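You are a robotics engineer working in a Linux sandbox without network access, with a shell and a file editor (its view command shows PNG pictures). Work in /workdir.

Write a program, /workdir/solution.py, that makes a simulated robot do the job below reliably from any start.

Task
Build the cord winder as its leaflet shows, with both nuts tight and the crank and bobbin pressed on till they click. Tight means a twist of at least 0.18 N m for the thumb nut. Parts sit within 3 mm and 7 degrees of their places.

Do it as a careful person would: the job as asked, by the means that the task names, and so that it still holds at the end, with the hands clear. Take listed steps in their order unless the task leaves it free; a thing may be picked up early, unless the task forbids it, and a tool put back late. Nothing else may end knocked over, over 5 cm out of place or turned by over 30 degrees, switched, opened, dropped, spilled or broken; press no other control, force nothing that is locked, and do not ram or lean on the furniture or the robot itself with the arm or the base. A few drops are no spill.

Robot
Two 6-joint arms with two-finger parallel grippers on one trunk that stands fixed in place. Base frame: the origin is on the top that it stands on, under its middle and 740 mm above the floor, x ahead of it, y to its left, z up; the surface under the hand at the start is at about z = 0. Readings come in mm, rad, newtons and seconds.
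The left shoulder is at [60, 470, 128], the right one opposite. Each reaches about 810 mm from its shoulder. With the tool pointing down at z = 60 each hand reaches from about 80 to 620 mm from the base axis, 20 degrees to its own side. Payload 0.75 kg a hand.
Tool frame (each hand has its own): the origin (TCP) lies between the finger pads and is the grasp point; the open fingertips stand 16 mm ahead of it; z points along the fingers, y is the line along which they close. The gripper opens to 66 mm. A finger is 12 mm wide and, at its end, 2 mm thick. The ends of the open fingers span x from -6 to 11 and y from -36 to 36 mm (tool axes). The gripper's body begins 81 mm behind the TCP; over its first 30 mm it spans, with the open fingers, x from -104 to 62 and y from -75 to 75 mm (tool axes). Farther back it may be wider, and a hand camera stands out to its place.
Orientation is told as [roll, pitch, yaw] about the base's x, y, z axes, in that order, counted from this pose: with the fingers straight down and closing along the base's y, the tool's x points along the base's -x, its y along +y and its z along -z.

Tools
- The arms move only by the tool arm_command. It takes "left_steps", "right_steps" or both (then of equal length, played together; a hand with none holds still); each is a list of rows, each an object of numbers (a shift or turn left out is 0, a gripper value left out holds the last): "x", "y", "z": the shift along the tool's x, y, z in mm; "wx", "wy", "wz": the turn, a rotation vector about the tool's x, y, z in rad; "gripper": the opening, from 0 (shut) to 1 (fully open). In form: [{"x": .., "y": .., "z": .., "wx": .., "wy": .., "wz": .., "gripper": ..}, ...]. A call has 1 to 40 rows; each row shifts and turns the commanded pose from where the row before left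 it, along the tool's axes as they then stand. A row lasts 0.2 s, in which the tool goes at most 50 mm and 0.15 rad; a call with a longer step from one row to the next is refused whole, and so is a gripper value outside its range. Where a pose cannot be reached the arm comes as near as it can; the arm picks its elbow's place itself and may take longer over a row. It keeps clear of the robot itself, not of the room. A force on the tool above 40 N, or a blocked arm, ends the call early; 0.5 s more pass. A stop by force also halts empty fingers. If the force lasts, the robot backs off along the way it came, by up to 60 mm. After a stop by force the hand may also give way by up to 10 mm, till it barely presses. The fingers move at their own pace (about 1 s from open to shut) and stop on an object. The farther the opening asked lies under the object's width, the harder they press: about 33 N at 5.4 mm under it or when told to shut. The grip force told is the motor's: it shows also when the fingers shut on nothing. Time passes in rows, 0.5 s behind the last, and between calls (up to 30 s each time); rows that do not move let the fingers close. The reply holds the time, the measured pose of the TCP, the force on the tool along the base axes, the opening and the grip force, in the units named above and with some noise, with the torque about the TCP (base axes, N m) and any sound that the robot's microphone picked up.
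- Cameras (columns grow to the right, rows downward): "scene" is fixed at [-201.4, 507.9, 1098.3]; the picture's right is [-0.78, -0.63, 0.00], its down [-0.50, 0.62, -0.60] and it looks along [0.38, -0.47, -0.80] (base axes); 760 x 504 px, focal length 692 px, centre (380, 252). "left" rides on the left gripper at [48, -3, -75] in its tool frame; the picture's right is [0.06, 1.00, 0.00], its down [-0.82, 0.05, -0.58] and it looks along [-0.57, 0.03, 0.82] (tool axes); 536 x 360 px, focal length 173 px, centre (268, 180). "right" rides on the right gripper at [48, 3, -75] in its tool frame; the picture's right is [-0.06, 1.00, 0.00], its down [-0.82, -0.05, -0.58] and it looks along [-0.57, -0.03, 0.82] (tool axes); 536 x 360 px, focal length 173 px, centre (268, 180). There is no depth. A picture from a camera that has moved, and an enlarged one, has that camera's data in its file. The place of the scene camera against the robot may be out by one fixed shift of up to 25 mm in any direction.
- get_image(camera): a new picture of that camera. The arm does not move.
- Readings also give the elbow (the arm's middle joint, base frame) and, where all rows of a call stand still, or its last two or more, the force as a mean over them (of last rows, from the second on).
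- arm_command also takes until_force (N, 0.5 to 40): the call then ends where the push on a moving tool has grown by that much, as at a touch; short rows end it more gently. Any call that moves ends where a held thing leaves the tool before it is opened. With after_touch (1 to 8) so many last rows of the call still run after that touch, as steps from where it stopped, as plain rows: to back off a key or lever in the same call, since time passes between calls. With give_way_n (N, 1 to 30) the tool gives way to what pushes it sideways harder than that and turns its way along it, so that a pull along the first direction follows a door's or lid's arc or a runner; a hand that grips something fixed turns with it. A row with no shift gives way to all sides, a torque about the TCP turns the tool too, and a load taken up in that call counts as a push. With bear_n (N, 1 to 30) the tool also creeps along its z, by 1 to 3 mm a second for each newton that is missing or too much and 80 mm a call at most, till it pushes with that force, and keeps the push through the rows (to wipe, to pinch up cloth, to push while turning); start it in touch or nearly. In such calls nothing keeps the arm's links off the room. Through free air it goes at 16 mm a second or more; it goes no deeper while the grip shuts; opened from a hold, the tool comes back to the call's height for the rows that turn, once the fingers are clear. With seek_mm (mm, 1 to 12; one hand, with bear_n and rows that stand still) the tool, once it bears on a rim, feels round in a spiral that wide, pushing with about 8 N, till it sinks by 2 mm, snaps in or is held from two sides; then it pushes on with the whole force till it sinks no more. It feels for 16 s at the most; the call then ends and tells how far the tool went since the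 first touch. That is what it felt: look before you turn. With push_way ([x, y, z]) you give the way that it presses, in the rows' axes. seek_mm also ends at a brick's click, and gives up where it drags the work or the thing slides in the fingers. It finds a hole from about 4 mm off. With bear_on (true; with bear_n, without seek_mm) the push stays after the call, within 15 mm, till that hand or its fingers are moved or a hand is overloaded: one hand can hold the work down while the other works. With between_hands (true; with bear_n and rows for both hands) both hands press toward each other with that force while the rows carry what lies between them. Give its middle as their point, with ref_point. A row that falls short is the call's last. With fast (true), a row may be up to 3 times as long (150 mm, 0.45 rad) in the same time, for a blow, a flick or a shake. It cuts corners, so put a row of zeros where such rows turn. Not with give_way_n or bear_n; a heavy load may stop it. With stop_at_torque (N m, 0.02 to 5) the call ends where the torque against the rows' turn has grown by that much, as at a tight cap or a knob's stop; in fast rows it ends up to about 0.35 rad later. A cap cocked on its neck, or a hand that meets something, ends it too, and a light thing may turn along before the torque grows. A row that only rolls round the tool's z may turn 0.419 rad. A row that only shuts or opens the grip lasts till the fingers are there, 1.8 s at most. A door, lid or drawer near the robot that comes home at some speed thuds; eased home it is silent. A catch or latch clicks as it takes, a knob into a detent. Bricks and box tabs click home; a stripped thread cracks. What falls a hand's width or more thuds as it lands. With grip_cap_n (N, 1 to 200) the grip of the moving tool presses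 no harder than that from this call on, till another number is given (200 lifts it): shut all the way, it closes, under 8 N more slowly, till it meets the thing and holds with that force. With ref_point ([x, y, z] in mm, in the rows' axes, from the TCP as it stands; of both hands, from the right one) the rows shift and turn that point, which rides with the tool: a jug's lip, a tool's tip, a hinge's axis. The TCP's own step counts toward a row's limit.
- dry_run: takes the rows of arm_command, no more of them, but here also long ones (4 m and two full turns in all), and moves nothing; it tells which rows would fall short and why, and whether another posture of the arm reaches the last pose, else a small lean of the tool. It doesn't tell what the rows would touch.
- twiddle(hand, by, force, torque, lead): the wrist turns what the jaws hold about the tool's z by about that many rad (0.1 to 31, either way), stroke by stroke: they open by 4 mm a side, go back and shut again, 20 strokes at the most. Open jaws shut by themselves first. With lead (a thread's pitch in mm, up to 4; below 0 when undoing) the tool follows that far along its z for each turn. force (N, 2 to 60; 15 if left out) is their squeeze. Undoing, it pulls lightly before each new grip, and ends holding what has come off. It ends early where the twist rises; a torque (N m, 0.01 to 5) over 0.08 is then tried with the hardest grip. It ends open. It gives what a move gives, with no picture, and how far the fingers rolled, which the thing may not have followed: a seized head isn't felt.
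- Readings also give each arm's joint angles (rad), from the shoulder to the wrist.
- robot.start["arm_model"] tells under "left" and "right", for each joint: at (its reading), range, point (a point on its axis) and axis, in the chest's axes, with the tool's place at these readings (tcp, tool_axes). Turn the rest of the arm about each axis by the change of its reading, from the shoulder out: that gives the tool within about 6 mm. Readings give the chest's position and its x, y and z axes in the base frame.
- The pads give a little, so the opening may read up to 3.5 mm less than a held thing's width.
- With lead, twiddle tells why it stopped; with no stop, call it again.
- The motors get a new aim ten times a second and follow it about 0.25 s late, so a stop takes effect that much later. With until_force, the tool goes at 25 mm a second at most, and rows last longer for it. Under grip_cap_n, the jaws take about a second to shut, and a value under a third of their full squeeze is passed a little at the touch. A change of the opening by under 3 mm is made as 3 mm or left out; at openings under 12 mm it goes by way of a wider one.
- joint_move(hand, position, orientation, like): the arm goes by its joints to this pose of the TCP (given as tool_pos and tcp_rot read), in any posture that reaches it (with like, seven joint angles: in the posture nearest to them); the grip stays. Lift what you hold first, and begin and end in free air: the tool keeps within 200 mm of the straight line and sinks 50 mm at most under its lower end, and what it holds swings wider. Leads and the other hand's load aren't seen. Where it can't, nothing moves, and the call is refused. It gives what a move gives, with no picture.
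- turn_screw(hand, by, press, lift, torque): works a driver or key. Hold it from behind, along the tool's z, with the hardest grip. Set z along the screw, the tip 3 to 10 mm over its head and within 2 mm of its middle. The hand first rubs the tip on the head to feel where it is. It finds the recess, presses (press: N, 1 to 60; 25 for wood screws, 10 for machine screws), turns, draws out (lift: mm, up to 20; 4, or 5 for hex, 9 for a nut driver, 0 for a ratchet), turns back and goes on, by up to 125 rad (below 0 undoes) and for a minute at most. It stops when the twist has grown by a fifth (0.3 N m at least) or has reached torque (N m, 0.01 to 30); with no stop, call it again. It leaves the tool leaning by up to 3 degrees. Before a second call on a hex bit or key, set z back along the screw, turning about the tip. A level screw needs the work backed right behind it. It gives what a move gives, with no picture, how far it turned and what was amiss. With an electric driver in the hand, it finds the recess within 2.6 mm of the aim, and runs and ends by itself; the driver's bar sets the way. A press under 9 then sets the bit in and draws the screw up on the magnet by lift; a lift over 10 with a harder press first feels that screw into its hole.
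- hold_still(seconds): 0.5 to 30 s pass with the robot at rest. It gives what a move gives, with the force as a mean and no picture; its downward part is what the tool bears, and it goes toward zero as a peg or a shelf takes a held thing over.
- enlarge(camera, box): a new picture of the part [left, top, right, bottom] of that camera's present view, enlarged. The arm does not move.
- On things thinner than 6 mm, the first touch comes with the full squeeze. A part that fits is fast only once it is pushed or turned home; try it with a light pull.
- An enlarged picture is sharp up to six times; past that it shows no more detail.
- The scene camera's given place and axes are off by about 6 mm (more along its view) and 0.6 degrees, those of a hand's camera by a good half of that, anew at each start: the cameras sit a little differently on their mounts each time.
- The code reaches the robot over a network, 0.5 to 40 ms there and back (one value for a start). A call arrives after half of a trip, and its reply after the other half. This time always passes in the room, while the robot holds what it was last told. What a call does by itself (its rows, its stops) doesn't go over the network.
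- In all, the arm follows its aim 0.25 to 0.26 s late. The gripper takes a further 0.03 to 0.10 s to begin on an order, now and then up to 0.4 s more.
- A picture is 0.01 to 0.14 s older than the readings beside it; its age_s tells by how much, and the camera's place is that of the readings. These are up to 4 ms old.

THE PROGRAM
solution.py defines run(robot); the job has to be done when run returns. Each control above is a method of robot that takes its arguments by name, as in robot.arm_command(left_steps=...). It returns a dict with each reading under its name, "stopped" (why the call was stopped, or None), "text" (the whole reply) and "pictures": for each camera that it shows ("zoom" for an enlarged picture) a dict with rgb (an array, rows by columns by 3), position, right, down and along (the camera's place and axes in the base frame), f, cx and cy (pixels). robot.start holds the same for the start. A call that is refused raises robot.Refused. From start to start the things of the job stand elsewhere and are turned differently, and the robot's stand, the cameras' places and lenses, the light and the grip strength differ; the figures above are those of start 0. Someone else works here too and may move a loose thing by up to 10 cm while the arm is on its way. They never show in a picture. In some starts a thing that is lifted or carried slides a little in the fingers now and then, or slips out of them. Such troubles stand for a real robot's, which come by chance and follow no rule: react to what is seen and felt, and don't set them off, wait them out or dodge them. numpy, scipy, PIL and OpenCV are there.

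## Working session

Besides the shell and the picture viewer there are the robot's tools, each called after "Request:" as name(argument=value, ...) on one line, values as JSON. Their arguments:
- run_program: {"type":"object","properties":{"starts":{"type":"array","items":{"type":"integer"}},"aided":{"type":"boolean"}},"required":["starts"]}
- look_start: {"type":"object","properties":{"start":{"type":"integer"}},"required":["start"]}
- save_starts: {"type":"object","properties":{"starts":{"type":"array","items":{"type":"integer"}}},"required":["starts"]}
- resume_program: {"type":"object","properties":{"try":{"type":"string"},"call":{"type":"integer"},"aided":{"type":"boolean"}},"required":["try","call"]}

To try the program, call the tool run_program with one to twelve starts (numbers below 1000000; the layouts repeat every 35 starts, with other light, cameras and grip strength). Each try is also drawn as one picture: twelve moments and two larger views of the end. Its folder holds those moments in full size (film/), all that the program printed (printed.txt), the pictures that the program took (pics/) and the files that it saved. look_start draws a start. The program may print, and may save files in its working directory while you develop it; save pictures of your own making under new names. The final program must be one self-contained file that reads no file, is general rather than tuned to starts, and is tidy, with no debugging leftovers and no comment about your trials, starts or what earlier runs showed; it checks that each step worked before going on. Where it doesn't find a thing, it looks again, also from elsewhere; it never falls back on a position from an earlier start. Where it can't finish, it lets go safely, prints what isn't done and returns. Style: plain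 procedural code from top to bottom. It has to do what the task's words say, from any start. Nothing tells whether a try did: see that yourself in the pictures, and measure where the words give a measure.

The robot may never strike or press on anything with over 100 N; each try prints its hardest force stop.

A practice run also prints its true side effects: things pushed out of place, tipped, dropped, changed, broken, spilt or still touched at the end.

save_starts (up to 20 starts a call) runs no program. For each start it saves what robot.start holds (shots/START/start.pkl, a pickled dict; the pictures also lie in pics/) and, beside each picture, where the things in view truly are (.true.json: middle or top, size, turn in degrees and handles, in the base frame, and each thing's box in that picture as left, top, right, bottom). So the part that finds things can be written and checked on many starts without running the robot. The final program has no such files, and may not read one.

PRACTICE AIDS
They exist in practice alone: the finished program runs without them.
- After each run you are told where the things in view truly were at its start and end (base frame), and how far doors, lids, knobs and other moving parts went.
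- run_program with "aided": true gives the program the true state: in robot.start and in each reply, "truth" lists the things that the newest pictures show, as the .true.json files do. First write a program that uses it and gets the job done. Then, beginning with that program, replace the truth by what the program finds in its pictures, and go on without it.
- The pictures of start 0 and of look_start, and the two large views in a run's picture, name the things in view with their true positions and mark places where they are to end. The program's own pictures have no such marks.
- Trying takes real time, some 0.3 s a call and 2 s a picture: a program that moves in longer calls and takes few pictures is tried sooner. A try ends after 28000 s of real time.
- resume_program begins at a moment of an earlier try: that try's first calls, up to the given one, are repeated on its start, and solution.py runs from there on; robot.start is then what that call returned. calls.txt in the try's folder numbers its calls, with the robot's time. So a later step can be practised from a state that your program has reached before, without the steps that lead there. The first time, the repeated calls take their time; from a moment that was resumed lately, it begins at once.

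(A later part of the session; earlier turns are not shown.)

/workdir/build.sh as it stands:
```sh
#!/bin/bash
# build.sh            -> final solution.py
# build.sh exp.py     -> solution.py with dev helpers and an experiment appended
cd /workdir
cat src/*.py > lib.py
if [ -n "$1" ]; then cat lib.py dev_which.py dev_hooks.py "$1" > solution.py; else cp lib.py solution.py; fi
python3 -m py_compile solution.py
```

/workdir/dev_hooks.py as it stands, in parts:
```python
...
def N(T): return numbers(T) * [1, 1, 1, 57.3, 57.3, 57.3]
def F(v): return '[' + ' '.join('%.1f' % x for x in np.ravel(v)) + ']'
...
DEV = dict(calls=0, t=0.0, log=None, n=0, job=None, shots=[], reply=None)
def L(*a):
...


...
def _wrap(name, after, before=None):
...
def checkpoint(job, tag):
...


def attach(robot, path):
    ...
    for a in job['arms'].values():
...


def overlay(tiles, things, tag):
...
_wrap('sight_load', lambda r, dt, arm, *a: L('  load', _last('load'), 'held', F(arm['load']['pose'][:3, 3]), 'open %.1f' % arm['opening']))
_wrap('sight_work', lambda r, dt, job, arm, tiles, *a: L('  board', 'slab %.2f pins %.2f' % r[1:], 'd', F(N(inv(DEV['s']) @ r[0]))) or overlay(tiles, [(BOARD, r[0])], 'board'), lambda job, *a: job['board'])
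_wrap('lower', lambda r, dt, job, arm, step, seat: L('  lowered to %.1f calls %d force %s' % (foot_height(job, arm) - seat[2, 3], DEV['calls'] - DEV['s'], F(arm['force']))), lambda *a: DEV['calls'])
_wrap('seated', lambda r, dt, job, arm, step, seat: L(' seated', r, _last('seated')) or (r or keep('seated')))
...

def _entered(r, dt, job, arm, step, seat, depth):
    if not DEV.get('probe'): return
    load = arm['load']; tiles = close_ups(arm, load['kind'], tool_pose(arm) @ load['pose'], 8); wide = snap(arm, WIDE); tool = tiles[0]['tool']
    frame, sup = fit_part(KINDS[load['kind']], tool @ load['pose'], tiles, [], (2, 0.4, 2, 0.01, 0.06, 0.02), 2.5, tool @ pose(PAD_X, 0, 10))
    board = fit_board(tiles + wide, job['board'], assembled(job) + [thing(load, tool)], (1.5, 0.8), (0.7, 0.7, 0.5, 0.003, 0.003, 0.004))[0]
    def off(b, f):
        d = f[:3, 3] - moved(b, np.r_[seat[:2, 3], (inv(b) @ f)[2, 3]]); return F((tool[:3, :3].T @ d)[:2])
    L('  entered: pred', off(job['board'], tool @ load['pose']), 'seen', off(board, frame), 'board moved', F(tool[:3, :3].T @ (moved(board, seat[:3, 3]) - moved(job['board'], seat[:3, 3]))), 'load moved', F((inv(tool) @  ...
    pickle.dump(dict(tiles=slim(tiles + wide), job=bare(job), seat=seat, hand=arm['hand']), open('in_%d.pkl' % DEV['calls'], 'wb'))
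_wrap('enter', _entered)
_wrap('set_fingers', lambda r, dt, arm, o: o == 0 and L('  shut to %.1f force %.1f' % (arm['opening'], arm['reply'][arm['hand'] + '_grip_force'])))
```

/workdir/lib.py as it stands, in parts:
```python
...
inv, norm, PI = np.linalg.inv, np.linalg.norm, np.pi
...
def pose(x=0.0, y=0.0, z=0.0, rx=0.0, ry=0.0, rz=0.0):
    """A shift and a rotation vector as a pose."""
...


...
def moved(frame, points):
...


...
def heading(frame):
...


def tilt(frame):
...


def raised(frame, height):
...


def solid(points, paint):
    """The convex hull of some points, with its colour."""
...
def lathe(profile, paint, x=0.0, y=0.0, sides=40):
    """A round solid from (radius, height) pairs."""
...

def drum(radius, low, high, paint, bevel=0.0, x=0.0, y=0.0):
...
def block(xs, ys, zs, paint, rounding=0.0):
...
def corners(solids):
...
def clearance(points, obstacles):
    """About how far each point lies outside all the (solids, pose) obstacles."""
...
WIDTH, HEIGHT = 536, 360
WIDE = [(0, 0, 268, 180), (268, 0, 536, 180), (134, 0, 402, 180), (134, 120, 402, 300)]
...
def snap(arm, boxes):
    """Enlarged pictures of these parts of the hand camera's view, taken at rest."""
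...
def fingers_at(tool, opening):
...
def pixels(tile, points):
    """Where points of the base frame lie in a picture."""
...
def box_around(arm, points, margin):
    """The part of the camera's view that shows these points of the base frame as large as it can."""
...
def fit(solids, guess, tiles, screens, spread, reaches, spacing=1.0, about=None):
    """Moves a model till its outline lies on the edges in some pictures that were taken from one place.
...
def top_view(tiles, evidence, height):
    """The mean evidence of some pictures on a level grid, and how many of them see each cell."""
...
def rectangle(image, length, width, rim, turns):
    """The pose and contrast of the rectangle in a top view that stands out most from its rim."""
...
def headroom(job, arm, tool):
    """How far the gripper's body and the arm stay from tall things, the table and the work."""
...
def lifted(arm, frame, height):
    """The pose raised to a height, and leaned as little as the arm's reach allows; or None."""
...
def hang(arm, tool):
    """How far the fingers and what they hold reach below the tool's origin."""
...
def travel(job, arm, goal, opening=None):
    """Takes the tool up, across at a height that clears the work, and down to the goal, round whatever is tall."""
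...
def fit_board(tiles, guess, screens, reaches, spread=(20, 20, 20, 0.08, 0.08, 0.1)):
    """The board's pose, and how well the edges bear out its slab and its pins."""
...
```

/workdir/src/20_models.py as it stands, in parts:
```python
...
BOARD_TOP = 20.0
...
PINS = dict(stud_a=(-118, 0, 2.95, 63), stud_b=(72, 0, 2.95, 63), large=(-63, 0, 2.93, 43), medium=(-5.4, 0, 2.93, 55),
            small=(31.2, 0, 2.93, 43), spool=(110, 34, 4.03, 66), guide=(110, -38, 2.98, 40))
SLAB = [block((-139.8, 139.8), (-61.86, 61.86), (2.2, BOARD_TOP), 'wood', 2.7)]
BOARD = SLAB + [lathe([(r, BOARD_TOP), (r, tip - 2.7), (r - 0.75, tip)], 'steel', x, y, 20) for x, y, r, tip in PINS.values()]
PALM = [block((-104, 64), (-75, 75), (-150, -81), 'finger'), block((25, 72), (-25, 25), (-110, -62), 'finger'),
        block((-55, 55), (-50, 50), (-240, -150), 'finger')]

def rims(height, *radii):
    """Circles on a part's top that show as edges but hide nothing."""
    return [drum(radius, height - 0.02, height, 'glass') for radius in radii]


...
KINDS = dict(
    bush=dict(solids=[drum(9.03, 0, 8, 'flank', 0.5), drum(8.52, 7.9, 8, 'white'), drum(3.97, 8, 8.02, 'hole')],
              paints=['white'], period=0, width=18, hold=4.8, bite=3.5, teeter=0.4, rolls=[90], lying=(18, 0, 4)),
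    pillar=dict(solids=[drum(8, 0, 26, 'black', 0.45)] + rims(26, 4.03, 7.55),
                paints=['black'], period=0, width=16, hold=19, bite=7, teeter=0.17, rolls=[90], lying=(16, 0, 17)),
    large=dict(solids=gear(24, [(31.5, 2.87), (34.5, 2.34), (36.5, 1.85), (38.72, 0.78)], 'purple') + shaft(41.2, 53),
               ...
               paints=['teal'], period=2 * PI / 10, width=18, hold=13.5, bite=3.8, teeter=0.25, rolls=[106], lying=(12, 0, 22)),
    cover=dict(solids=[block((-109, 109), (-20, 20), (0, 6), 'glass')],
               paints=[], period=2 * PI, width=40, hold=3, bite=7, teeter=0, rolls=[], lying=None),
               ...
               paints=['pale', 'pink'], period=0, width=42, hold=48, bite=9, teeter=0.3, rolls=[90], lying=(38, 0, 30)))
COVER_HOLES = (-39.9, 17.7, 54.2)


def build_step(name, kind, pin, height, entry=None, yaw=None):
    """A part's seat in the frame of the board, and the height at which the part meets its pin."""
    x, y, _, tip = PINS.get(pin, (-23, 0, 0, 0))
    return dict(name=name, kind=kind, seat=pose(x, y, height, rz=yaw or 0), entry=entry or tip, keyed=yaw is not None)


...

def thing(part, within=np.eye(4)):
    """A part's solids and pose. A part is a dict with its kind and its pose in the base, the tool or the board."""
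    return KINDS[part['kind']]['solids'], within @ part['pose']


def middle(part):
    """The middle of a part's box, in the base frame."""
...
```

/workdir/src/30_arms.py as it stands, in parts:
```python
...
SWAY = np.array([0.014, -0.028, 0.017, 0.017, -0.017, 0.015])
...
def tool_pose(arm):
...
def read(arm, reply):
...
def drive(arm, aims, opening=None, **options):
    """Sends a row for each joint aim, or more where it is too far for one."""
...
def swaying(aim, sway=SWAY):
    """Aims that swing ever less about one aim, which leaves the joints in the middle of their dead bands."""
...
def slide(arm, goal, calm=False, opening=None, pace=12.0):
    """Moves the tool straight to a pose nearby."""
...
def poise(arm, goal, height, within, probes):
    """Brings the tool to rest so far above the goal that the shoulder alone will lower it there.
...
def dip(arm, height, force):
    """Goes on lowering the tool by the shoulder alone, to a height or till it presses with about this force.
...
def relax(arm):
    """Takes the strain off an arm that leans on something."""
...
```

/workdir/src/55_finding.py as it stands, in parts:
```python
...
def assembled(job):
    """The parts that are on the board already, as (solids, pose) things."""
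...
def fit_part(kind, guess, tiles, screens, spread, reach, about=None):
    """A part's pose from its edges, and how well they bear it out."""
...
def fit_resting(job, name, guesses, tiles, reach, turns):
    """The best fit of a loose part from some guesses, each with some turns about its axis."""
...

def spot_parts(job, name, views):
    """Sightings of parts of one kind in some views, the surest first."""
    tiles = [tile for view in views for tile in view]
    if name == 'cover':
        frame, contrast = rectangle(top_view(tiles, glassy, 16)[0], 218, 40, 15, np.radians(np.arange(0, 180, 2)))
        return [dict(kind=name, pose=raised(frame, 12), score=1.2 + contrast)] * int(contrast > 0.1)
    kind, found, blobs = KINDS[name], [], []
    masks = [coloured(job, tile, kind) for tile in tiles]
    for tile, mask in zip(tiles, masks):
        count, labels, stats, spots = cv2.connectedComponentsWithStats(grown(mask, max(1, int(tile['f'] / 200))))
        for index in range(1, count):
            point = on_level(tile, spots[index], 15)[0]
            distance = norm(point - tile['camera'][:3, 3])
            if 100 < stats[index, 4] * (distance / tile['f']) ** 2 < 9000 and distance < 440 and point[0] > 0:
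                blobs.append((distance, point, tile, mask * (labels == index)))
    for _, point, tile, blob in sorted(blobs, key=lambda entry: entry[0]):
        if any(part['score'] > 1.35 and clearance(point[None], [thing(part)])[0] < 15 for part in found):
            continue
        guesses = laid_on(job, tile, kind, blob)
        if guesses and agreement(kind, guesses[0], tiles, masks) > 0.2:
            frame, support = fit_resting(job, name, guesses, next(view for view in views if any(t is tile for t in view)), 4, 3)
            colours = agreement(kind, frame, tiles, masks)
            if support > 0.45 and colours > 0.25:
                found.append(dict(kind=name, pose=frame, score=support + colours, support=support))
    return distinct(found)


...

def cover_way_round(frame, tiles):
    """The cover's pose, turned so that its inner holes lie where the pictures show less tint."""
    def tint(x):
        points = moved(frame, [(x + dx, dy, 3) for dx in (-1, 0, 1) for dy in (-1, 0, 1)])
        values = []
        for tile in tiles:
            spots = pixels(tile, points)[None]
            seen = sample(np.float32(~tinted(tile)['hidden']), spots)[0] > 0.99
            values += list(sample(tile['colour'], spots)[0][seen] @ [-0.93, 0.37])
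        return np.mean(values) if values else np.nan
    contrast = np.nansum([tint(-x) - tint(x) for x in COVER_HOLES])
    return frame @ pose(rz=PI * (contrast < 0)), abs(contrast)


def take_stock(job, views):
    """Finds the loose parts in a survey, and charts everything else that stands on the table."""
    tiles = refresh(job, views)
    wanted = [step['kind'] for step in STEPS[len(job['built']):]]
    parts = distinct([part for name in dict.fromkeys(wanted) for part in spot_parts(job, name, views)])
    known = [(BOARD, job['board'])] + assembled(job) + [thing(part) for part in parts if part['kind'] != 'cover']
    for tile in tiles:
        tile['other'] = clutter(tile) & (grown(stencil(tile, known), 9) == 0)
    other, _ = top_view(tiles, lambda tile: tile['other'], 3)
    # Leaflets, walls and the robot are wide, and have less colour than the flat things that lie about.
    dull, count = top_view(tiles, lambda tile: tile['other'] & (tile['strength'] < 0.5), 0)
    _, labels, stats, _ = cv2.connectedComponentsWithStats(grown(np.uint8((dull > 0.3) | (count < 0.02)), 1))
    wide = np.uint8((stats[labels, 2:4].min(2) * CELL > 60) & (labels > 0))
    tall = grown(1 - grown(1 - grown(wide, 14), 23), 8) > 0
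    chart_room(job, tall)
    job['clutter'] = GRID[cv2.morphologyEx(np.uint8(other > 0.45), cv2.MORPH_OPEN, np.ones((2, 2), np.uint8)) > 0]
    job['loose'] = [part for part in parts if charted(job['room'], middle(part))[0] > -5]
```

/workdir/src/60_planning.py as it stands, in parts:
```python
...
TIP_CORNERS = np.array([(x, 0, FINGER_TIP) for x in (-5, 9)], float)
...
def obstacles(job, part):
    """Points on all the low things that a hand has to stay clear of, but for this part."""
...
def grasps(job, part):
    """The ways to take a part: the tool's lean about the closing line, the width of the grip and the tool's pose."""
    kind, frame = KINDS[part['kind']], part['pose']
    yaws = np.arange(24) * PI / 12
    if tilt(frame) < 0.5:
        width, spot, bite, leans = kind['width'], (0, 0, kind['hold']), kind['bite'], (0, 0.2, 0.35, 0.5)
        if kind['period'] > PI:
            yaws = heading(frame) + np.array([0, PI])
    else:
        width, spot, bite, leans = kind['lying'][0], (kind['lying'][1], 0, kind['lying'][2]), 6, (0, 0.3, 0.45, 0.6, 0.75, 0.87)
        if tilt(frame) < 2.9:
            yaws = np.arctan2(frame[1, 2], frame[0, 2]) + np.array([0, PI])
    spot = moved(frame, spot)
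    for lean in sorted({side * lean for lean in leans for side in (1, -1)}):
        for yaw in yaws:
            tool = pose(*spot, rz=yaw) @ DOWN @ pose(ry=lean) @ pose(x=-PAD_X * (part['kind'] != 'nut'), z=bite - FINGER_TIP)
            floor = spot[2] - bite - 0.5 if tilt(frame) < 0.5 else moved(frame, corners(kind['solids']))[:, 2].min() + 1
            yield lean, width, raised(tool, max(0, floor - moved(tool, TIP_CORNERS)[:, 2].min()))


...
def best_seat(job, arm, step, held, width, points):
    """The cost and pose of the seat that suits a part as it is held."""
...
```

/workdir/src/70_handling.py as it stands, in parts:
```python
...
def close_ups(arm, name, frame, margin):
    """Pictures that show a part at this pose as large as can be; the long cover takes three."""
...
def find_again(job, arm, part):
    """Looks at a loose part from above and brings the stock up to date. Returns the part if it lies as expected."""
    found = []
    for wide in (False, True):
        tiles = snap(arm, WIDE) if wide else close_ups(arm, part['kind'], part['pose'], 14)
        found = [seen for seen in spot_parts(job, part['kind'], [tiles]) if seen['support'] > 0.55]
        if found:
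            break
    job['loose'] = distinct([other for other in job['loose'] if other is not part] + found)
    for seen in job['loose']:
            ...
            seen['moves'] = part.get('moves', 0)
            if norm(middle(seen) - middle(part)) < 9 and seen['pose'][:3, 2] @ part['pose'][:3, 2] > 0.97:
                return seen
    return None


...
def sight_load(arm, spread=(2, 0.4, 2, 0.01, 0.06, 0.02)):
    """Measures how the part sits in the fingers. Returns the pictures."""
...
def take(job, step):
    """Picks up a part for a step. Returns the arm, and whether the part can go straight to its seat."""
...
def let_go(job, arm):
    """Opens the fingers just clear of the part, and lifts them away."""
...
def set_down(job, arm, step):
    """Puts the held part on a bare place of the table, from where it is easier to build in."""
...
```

```bash
cd /workdir && python3 - <<'E'
s=open('src/20_models.py').read()
s=s.replace("""            small=(31.2, 0, 2.93, 43), spool=(110, 34, 4.03, 66), guide=(110, -38, 2.98, 40))
""","""            small=(31.2, 0, 2.93, 43), spool=(110, 34, 4.03, 66), guide=(110, -38, 2.98, 40))
SHAFTS = dict(large_shaft=(-63, 0, 4, 81), small_shaft=(31.2, 0, 4, 83))
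""")
s=s.replace('''BOARD = SLAB + [lathe([(r, BOARD_TOP), (r, tip - 2.7), (r - 0.75, tip)], 'steel', x, y, 20) for x, y, r, tip in PINS.values()]
''','')
s=s.replace('''def rims(height, *radii):
    """Circles on a part's top that show as edges but hide nothing."""
    return [drum(radius, height - 0.02, height, 'glass') for radius in radii]
''','''def pin(x, y, radius, tip):
    return lathe([(radius, BOARD_TOP), (radius, tip - 2.7), (radius - 0.75, tip)], 'steel', x, y, 20)


def rims(height, *radii, x=0.0, y=0.0):
    """Level circles that show as edges but hide nothing."""
    return [drum(radius, height - 0.02, height, 'glass', x=x, y=y) for radius in radii]


BOARD = SLAB + [pin(*measures) for measures in PINS.values()]
COVER_HOLES = [rim for x, radius in ((-95, 3.5), (-40, 6.5), (17.6, 3.5), (54.2, 6.5), (95, 3.5))
               for height in (0, 6) for rim in rims(height, radius, x=x)]
''')
s=s.replace("cover=dict(solids=[block((-109, 109), (-20, 20), (0, 6), 'glass')],","cover=dict(solids=[block((-109, 109), (-20, 20), (0, 6), 'glass')] + COVER_HOLES,")
s=s.replace("COVER_HOLES = (-39.9, 17.7, 54.2)\n","")
a=s.index('def build_step'); b=s.index('def thing(')
s=s[:a]+'''def build_step(name, kind, onto, height, yaw=None):
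    """A part's seat in the frame of the board, its pin, and the heights between which its bores meet their pins."""
    step = dict(name=name, kind=kind, keyed=yaw is not None)
    if kind == 'cover':
        return dict(step, seat=pose(-23, 0, height), pin=None, entry=69.2, last=63, bores=[(-95, 0, 0), (95, 0, 0)])
    x, y, _, tip = measures = {**PINS, **SHAFTS}[onto]
    return dict(step, seat=pose(x, y, height, rz=yaw or 0), pin=measures, entry=tip, last=tip, bores=[(0, 0, 0)])


STEPS = [build_step(*row) for row in (
    ('bush for the large gear', 'bush', 'large', 20), ('bush for the medium gear', 'bush', 'medium', 20),
    ('bush for the small gear', 'bush', 'small', 20),
    ('large gear', 'large', 'large', 28), ('medium gear', 'medium', 'medium', 28), ('small gear', 'small', 'small', 28),
    ('first pillar', 'pillar', 'stud_a', 20), ('second pillar', 'pillar', 'stud_b', 20),
    ('cover', 'cover', None, 46, 0),
    ('first thumb nut', 'nut', 'stud_a', 52), ('second thumb nut', 'nut', 'stud_b', 52),
    ('bobbin', 'bobbin', 'small_shaft', 54), ('crank', 'crank', 'large_shaft', 69.2, 0),
    ('cord guide', 'guide', 'guide', 20, PI / 2), ('cord spool', 'spool', 'spool', 20))]


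'''+s[b:]
open('src/20_models.py','w').write(s)

s=open('src/55_finding.py').read()
a=s.index('def cover_way_round'); b=s.index('def take_stock')
s=s[:a]+s[b:]
s=s.replace('''def spot_parts(job, name, views):
    """Sightings of parts of one kind in some views, the surest first."""
    tiles = [tile for view in views for tile in view]
    if name == 'cover':
        frame, contrast = rectangle(top_view(tiles, glassy, 16)[0], 218, 40, 15, np.radians(np.arange(0, 180, 2)))
        return [dict(kind=name, pose=raised(frame, 12), score=1.2 + contrast)] * int(contrast > 0.1)
    kind, found, blobs = KINDS[name], [], []
''','''def spot_cover(job, views):
    """The sighting of the cover, if there is one: by its tint, and then by its edges and holes."""
    tint, _ = top_view([tile for view in views for tile in view], glassy, 16)
    frame, contrast = rectangle(tint, 218, 40, 15, np.radians(np.arange(0, 180, 2)))
    if contrast < 0.1:
        return []
    tiles = min(views, key=lambda view: norm(view[0]['tool'][:3, 3] - frame[:3, 3]))
    guesses = [frame @ pose(x, 0, z, rz=yaw) for z in (12, 0) for x in (0, -12, 12, -24, 24) for yaw in (0, PI)]
    frame, support = fit_resting(job, 'cover', guesses, tiles, 7, 1)
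    return [dict(kind='cover', pose=frame, score=0.9 + support, support=support)]


def spot_parts(job, name, views):
    """Sightings of parts of one kind in some views, the surest first."""
    if name == 'cover':
        return spot_cover(job, views)
    tiles = [tile for view in views for tile in view]
    kind, found, blobs = KINDS[name], [], []
''')
open('src/55_finding.py','w').write(s)

s=open('src/60_planning.py').read()
s=s.replace("yield lean, width, raised(tool, max(0, floor - moved(tool, TIP_CORNERS)[:, 2].min()))","yield lean, width, raised(tool, max(0, max(floor, 0.8) - moved(tool, TIP_CORNERS)[:, 2].min()))")
open('src/60_planning.py','w').write(s)

s=open('src/70_handling.py').read()
s=s.replace("""            if norm(middle(seen) - middle(part)) < 9 and seen['pose'][:3, 2] @ part['pose'][:3, 2] > 0.97:
""","""            axes = [0, 2] if KINDS[part['kind']]['period'] > PI else [2]
            if norm(middle(seen) - middle(part)) < 9 and (seen['pose'][:3, axes] * part['pose'][:3, axes]).sum(0).min() > 0.97:
""")
open('src/70_handling.py','w').write(s)
E
cat > src/80_building.py <<'E'


# ---------------------------------------------------------------- building

OFFSETS = [(0, 0), (0, 0), (0, 0)] + [(0.9 * np.cos(a), 0.9 * np.sin(a)) for a in np.arange(6) * 2.1 + np.arange(6) // 3]


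def level(frame):
    return pose(frame[0, 3], frame[1, 3], rz=heading(frame))


def sight_base(job, arm):
    """Measures the board's pose afresh from a wide look."""
    tiles = snap(arm, WIDE)
    screens = assembled(job) + ([thing(arm['load'], tiles[0]['tool'])] if arm['load'] else [])
    frame, slab, pins = fit_board(tiles, job['board'], screens, (5, 3, 1.5, 0.8), (3, 3, 0.05, 0.0005, 0.0005, 0.02))
    if slab < 0.5:
        raise RuntimeError('the base is not where it was')
    job['board'] = level(frame)
    return frame, slab, pins


def sight_pin(job, arm, step):
    """Shifts the board's pose to a close-up of the step's pin, or of all that the cover goes onto."""
    if step['pin'] is None:
        marks = BOARD[1:] + [solid(moved(part['pose'], piece['points']), piece['paint'])
                             for part in job['built'] for piece in KINDS[part['kind']]['solids']]
        tiles, screens = close_ups(arm, 'cover', raised(job['board'] @ step['seat'], -10), 12), []
        spread = (1.5, 1.5, 0.5, 0.002, 0.002, 0.004)
    else:
        x, y, radius, tip = step['pin']
        marks = [pin(x, y, radius, tip)] + rims(tip, radius - 0.75, x=x, y=y)
        tiles = snap(arm, [box_around(arm, moved(job['board'], [(x, y, tip)]), 0)])
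        screens = [thing(arm['load'], tiles[0]['tool'])]
        screens += [(solids if tip < 80 else [piece for piece in solids if piece['paint'] != 'steel'], frame)
                    for solids, frame in assembled(job)]
        spread = (1.5, 1.5, 0.01, 0.0001, 0.0001, 0.0001)
    frame, support, _ = fit(marks, job['board'], tiles, screens, spread, (3, 1.6, 0.9, 0.5), 0.4)
    support = support.sum() / (len(support) + 10)
    if support > 0.4:
        job['board'] = level(frame)
    return frame, support, marks, tiles


def tool_for(job, arm, seat, height):
    """The tool's pose that holds the load over its seat, with its foot at this height."""
    return job['board'] @ raised(seat, height - seat[2, 3]) @ inv(arm['load']['pose'])


def foot_height(arm, step):
    return moved(tool_pose(arm) @ arm['load']['pose'], step['bores'])[:, 2].max()


def over_seat(job, arm, seat, back=0.0):
    """The pose that holds the load over its seat, clear of the work, or so far back from there; None if out of reach."""
    tool = tool_for(job, arm, seat, seat[2, 3])
    ahead = tool[:3, 0] * (1, 1, 0) / norm(tool[:2, 0])
    return lifted(arm, pose(*(-back * ahead)) @ tool, job['top'] + hang(arm, tool) + 9)


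def peek_pose(job, arm, step, seat):
    """A pose near the seat from which the camera looks past the load at the pin, as straight down as can be."""
    best = np.inf, over_seat(job, arm, seat)
    for back in range(-20, 100, 10) if step['pin'] else ():
        tool = over_seat(job, arm, seat, back)
        if tool is not None and headroom(job, arm, tool) > 12:
            tip = moved(job['board'], (*step['pin'][:2], step['pin'][3]))
            view = dict(camera=tool @ arm['mount'], f=arm['f'], centre=np.array([WIDTH, HEIGHT]) / 2)
            ray = np.linspace(view['camera'][:3, 3], tip, 50)
            free = clearance(ray, [thing(arm['load'], tool)] + fingers_at(tool, arm['opening'])).min()
            if free > 6 and pixels(view, tip)[1] > 22 and norm((ray[0] - tip)[:2]) < best[0]:
                best = norm((ray[0] - tip)[:2]), tool
    return best[1]


def enter(job, arm, step):
    """Carries the held part to its pin and gets its bore over the tip. Returns the seat that it is bound for."""
    cost, seat = best_seat(job, arm, step, arm['load']['pose'], arm['opening'], obstacles(job, None))
    if cost > 150:
        raise RuntimeError('the place of the %s is out of reach' % step['name'])
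    travel(job, arm, peek_pose(job, arm, step, seat))
    sight_base(job, arm)
    for count, offset in enumerate(OFFSETS):
        if count:
            relax(arm)
            slide(arm, over_seat(job, arm, seat))
            slide(arm, peek_pose(job, arm, step, seat), calm=True)
        sight_load(arm)
        sight_pin(job, arm, step)
        slide(arm, over_seat(job, arm, seat), calm=step['pin'] is None)
        slide(arm, tool_for(job, arm, seat, step['entry'] + 7))
        sight_load(arm)
        between = (step['entry'] - step['last']) / 2
        goal = pose(*offset) @ tool_for(job, arm, seat, step['last'] + between - 1)
        poise(arm, goal, 5 + between, 0.5, moved(arm['load']['pose'], step['bores']))
        dip(arm, goal[2, 3] - between - 5, 2.5)
        if foot_height(arm, step) < step['last'] - 2.5:
            sight_load(arm)
            if foot_height(arm, step) < step['last'] - 2.5:
                return seat
    raise RuntimeError('the %s does not go onto its pin' % step['name'])


def lower(job, arm, step, seat):
    """Slides the held part down its pin to its seat, and rocks it where it catches."""
    catches = 0
    while foot_height(arm, step) > seat[2, 3] + 0.8:
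        before = foot_height(arm, step)
        slide(arm, tool_for(job, arm, seat, max(before - 10, seat[2, 3] - 1.5)), pace=6)
        if foot_height(arm, step) > before - 1:
            catches += 1
            if foot_height(arm, step) < seat[2, 3] + 2.5:
                break
            if catches > 3:
                raise RuntimeError('the %s catches on its way down' % step['name'])
            rock = np.eye(6)[5] * (0.12 if step['kind'] in ('medium', 'small') else 0) + 0.7 * SWAY
            drive(arm, swaying(arm['aim'], rock))


def seated(job, arm, step, seat):
    """Checks from above that a part sits in its place, and if so counts it as built."""
    kind = KINDS[step['kind']]
    tiles = close_ups(arm, step['kind'], job['board'] @ seat, 8)
    frame, support = fit_part(kind, job['board'] @ seat, tiles, assembled(job), (1, 1, 2, 0.03, 0.03, 0.1), 3)
    frame = inv(job['board']) @ frame
    if support < 0.45 or norm(moved(frame, step['bores']) - moved(seat, step['bores']), axis=1).max() > 2.8 or tilt(frame) > 0.1:
        return False
    job['built'].append(dict(kind=step['kind'], pose=pose(*seat[:3, 3], rz=heading(frame))))
    job['top'] = max(job['top'], moved(seat, corners(kind['solids']))[:, 2].max())
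    return True


def build_in(job, arm, step):
    seat = enter(job, arm, step)
    lower(job, arm, step, seat)
    let_go(job, arm)
    if not seated(job, arm, step, seat):
        raise RuntimeError('the %s does not sit in its place' % step['name'])
E
python3 - <<'E'
s=open('/workdir/dev_hooks.py').read()
a=s.index("_wrap('sight_work'"); b=s.index("_wrap('lower'")
s=s[:a]+'''_wrap('sight_base', lambda r, dt, job, arm: L('  base', 'slab %.2f pins %.2f' % r[1:], 'd', F(N(inv(DEV['s']) @ r[0]))) or overlay(DEV['shots'][-1], [(BOARD, r[0])], 'board'), lambda job, *a: job['board'])
_wrap('sight_pin', lambda r, dt, job, arm, step: L('  pin sup %.2f' % r[1], 'd', F(N(inv(DEV['s'] @ step['seat']) @ r[0] @ step['seat']))) or overlay(r[3], [(r[2], r[0])], 'pin'), lambda job, *a: job['board'])
'''+s[b:]
s=s.replace("foot_height(job, arm)","foot_height(arm, step)")
a=s.index("def _entered"); b=s.index("_wrap('enter'")
s=s[:a]+'''def _entered(seat, dt, job, arm, step):
    tool = tool_pose(arm); f = tool @ arm['load']['pose']; b = job['board']
    d = (moved(f, step['bores']) - moved(b @ seat, step['bores'])) * (1, 1, 0)
    L('  entered', step['kind'], arm['hand'], 'off', F((d @ tool[:3, :3])[:, :2]), 'tilt %.1f' % (57.3 * tilt(f)))
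'''+s[b:]
open('/workdir/dev_hooks.py','w').write(s)
E
cat > exp.py <<'E'


def run(robot):
    job, D = attach(robot, '/workdir/runs/016_start2/ck_463.pkl')
    job['board'] = level(job['board'])
    while len(job['built']) < 9:
        step = STEPS[len(job['built'])]
        arm, direct = take(job, step)
        if direct: build_in(job, arm, step)
        else: set_down(job, arm, step)
        checkpoint(job, str(DEV['calls']))
E
./build.sh exp.py
```

```text
(no output)
```

Request:
resume_program(try="runs/016_start2", call=463)

```text
start 2: the program ran to its end; ended at 895 s after 187 calls; force stops 0; side effects: none; picture: runs/021_start2/film.png
truly, at the start (base frame, mm): winder base middle [284.0, -79.0, 33.0], turned 86.0 degrees; white bush middle [64.0, -330.0, 4.0], turned -68.0 degrees; white bush middle [69.0, -129.0, 4.0], turned 162.0 degrees; white bush middle [394.0, -274.0, 4.0], turned -113.0 degrees; large gear middle [255.0, 254.0, 27.0], turned -5.0 degrees; medium gear middle [323.0, 117.0, 9.0], turned -89.0 degrees; small gear middle [448.0, 153.0, 28.0], turned 24.0 degrees; black pillar middle [90.0, -292.0, 13.0], turned -150.0 degrees; black pillar middle [329.0, -438.0, 13.0], turned -58.0 degrees; gear cover middle [409.0, -79.0, 15.0], turned -87.0 degrees; cord spool middle [255.0, -264.0, 25.0], turned 95.0 degrees; cord guide middle [264.0, 166.0, 28.0], turned -69.0 degrees; thumb nut middle [178.0, -108.0, 7.0], turned -108.0 degrees; thumb nut middle [156.0, -334.0, 7.0], turned -126.0 degrees; crank middle [203.0, 134.0, 10.0], turned -20.0 degrees; empty bobbin middle [372.0, -364.0, 15.0], turned 176.0 degrees
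truly, at the end (base frame, mm): winder base middle [284.0, -80.0, 33.0], turned 86.0 degrees; large gear middle [280.0, -143.0, 55.0], turned -139.0 degrees; medium gear middle [283.0, -85.0, 37.0], turned 35.0 degrees; small gear middle [286.0, -49.0, 56.0], turned -94.0 degrees; black pillar middle [288.0, -8.0, 33.0], turned 27.0 degrees; black pillar middle [276.0, -197.0, 33.0], turned 25.0 degrees; gear cover middle [282.0, -103.0, 49.0], turned 86.0 degrees; cord spool middle [255.0, -264.0, 25.0], turned 95.0 degrees; cord guide middle [264.0, 166.0, 28.0], turned -69.0 degrees; thumb nut middle [178.0, -108.0, 7.0], turned -108.0 degrees; thumb nut middle [156.0, -334.0, 7.0], turned -126.0 degrees; crank middle [203.0, 134.0, 10.0], turned -20.0 degrees; empty bobbin middle [372.0, -364.0, 15.0], turned 176.0 degrees; cover rest middle [409.0, -82.0, 6.0], turned -87.0 degrees; pink peg bar middle [286.0, 374.0, 13.0], turned -92.0 degrees; pink peg bar middle [236.0, 378.0, 13.0], turned -87.0 degrees
```

```bash
cd /workdir && cut -c1-160 runs/021_start2/log.txt
```

```text
465/646 choose first pillar [334.9 -438.6 13.2] score 1.43 right lean -0 direct 1s
469/658  find ('[-0.9 -0.1 0.3]', 'sup 0.67 score 1.31')
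475/670   poise miss 0.14 calls 2
477/672   dip left 0.3 calls 2 force [-1.5 -0.4 2.1] off [-0.2 0.4
478/672   shut to 14.7 force 31.5
482/678   load sup 0.76 d [0.2 -0.0 0.1 0.1 0.0 -0.1] held [2.1 -0.1 28.3] open 14.7
488/685   base slab 0.84 pins 0.69 d [0.1 -0.3 0.0 0.0 -0.0 0.3]
490/686   load sup 0.72 d [-0.0 0.0 -0.0 -0.0 0.0 -0.1] held [2.1 -0.1 28.3] open 14.7
492/687   pin sup 0.44 d [-0.2 -0.2 0.0 0.0 0.0 0.0]
496/692   load sup 0.72 d [-0.0 -0.0 -0.1 -0.0 -0.0 -0.0] held [2.1 -0.1 28.4] open 14.7
501/706   poise miss 0.56 calls 5
503/708   dip left 6.9 calls 2 force [-3.3 -4.6 9.1] off [-0.6 -0.3
508/715   load sup 0.72 d [0.0 -0.1 -2.0 0.0 -0.0 0.0] held [2.2 -0.1 30.4] open 14.7
510/716   pin sup 0.47 d [0.1 0.1 0.0 0.0 0.0 -0.0]
514/721   load sup 0.73 d [0.0 -0.0 0.0 -0.0 -0.1 0.1] held [2.3 -0.1 30.4] open 14.7
517/729   poise miss 0.12 calls 3
521/733   dip left -1.3 calls 4 force [-2.6 -3.5 0.7] off [0.7 0.9 
523/734   load sup 0.73 d [0.0 0.1 -0.2 -0.0 0.0 0.0] held [2.2 -0.1 30.6] open 14.7
523/734   entered pillar right off [0.6 0.9] tilt 1.0
527/740   lowered to -0.2 calls 4 force [-3.3 -4.8 -0.2]
533/747  seated True sup 0.63 d [-0.4 0.3 0.9 0.1 0.1 0.5]
533/747 checkpoint 533
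533/747 choose second pillar [97.9 -295.1 12.8] score 1.16 right lean 11 direct 0s
536/753  find ('[-3.7 2.7 0.8]', 'sup 0.63 score 1.36')
541/762   poise miss 0.59 calls 1
543/764   dip left 0.3 calls 2 force [0.1 -2.6 0.5] off [-1.1 0.2 
544/765   shut to 14.7 force 30.9
548/770   load sup 0.72 d [0.1 0.0 0.1 -0.0 0.0 -0.1] held [-0.8 -0.1 28.7] open 14.7
555/781   base slab 0.84 pins 0.75 d [0.3 0.1 0.0 -0.0 0.0 -0.1]
557/782   load sup 0.72 d [0.0 -0.0 0.2 -0.0 0.0 -0.0] held [-0.8 -0.1 28.5] open 14.7
559/783   pin sup 0.55 d [0.3 0.3 -0.0 -0.0 0.0 0.0]
563/788   load sup 0.75 d [-0.0 0.0 0.0 -0.0 0.0 -0.0] held [-0.8 -0.1 28.5] open 14.7
566/796   poise miss 0.60 calls 3
569/799   dip left 0.1 calls 3 force [-1.1 -3.3 1.2] off [-0.4 -0.3 
571/800   load sup 0.74 d [0.0 -0.0 -0.0 0.0 0.0 -0.0] held [-0.8 -0.1 28.5] open 14.7
571/800   entered pillar right off [-0.4 -0.3] tilt 0.7
576/808   lowered to 0.4 calls 5 force [1.6 3.1 1.2]
582/814  seated True sup 0.58 d [0.2 0.2 0.7 -0.1 0.0 -0.9]
582/814 checkpoint 582
582/814 choose cover [412.2 -77.3 15.0] score 1.59 right lean -0 direct 0s
588/826  find None
588/826 choose cover [412.4 -78.7 14.0] score 1.67 right lean -0 direct 0s
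593/833  find ('[0.1 -0.0 0.3]', 'sup 0.77 score 1.67')
600/843   poise miss 0.90 calls 1
601/844   dip left -0.1 calls 1 force [-6.4 -7.9 0.4] off [0.8 -0.6 
602/846   shut to 39.1 force 31.1
608/851   load sup 0.74 d [0.1 -0.0 0.0 -0.2 0.3 -0.1] held [1.2 -0.1 11.9] open 39.1
615/863   base slab 0.83 pins 0.58 d [-0.8 -0.1 0.0 -0.0 0.0 -0.0]
619/864   load sup 0.74 d [-0.0 0.0 0.1 0.0 0.0 0.0] held [1.2 -0.1 11.9] open 39.1
623/866   pin sup 0.65 d [0.6 -0.0 -0.1 0.2 0.2 -0.0]
629/871   load sup 0.74 d [-0.0 0.0 -0.0 -0.0 -0.1 -0.0] held [1.2 -0.1 11.9] open 39.1
633/882   poise miss 0.41 calls 4
637/886   dip left -1.5 calls 4 force [0.0 -1.2 1.0] off [-0.5 -0.6
641/887   load sup 0.70 d [0.0 0.1 0.0 0.0 0.1 0.0] held [1.3 -0.1 11.9] open 39.1
641/887   entered cover right off [-0.4 -0.4 -0.4 -0.9] tilt 1.2
642/889   lowered to 0.3 calls 1 force [2.0 3.6 -2.1]
650/895  seated True sup 0.80 d [-0.4 -0.1 0.5 -0.1 -0.1 -0.0]
650/895 checkpoint 650
```

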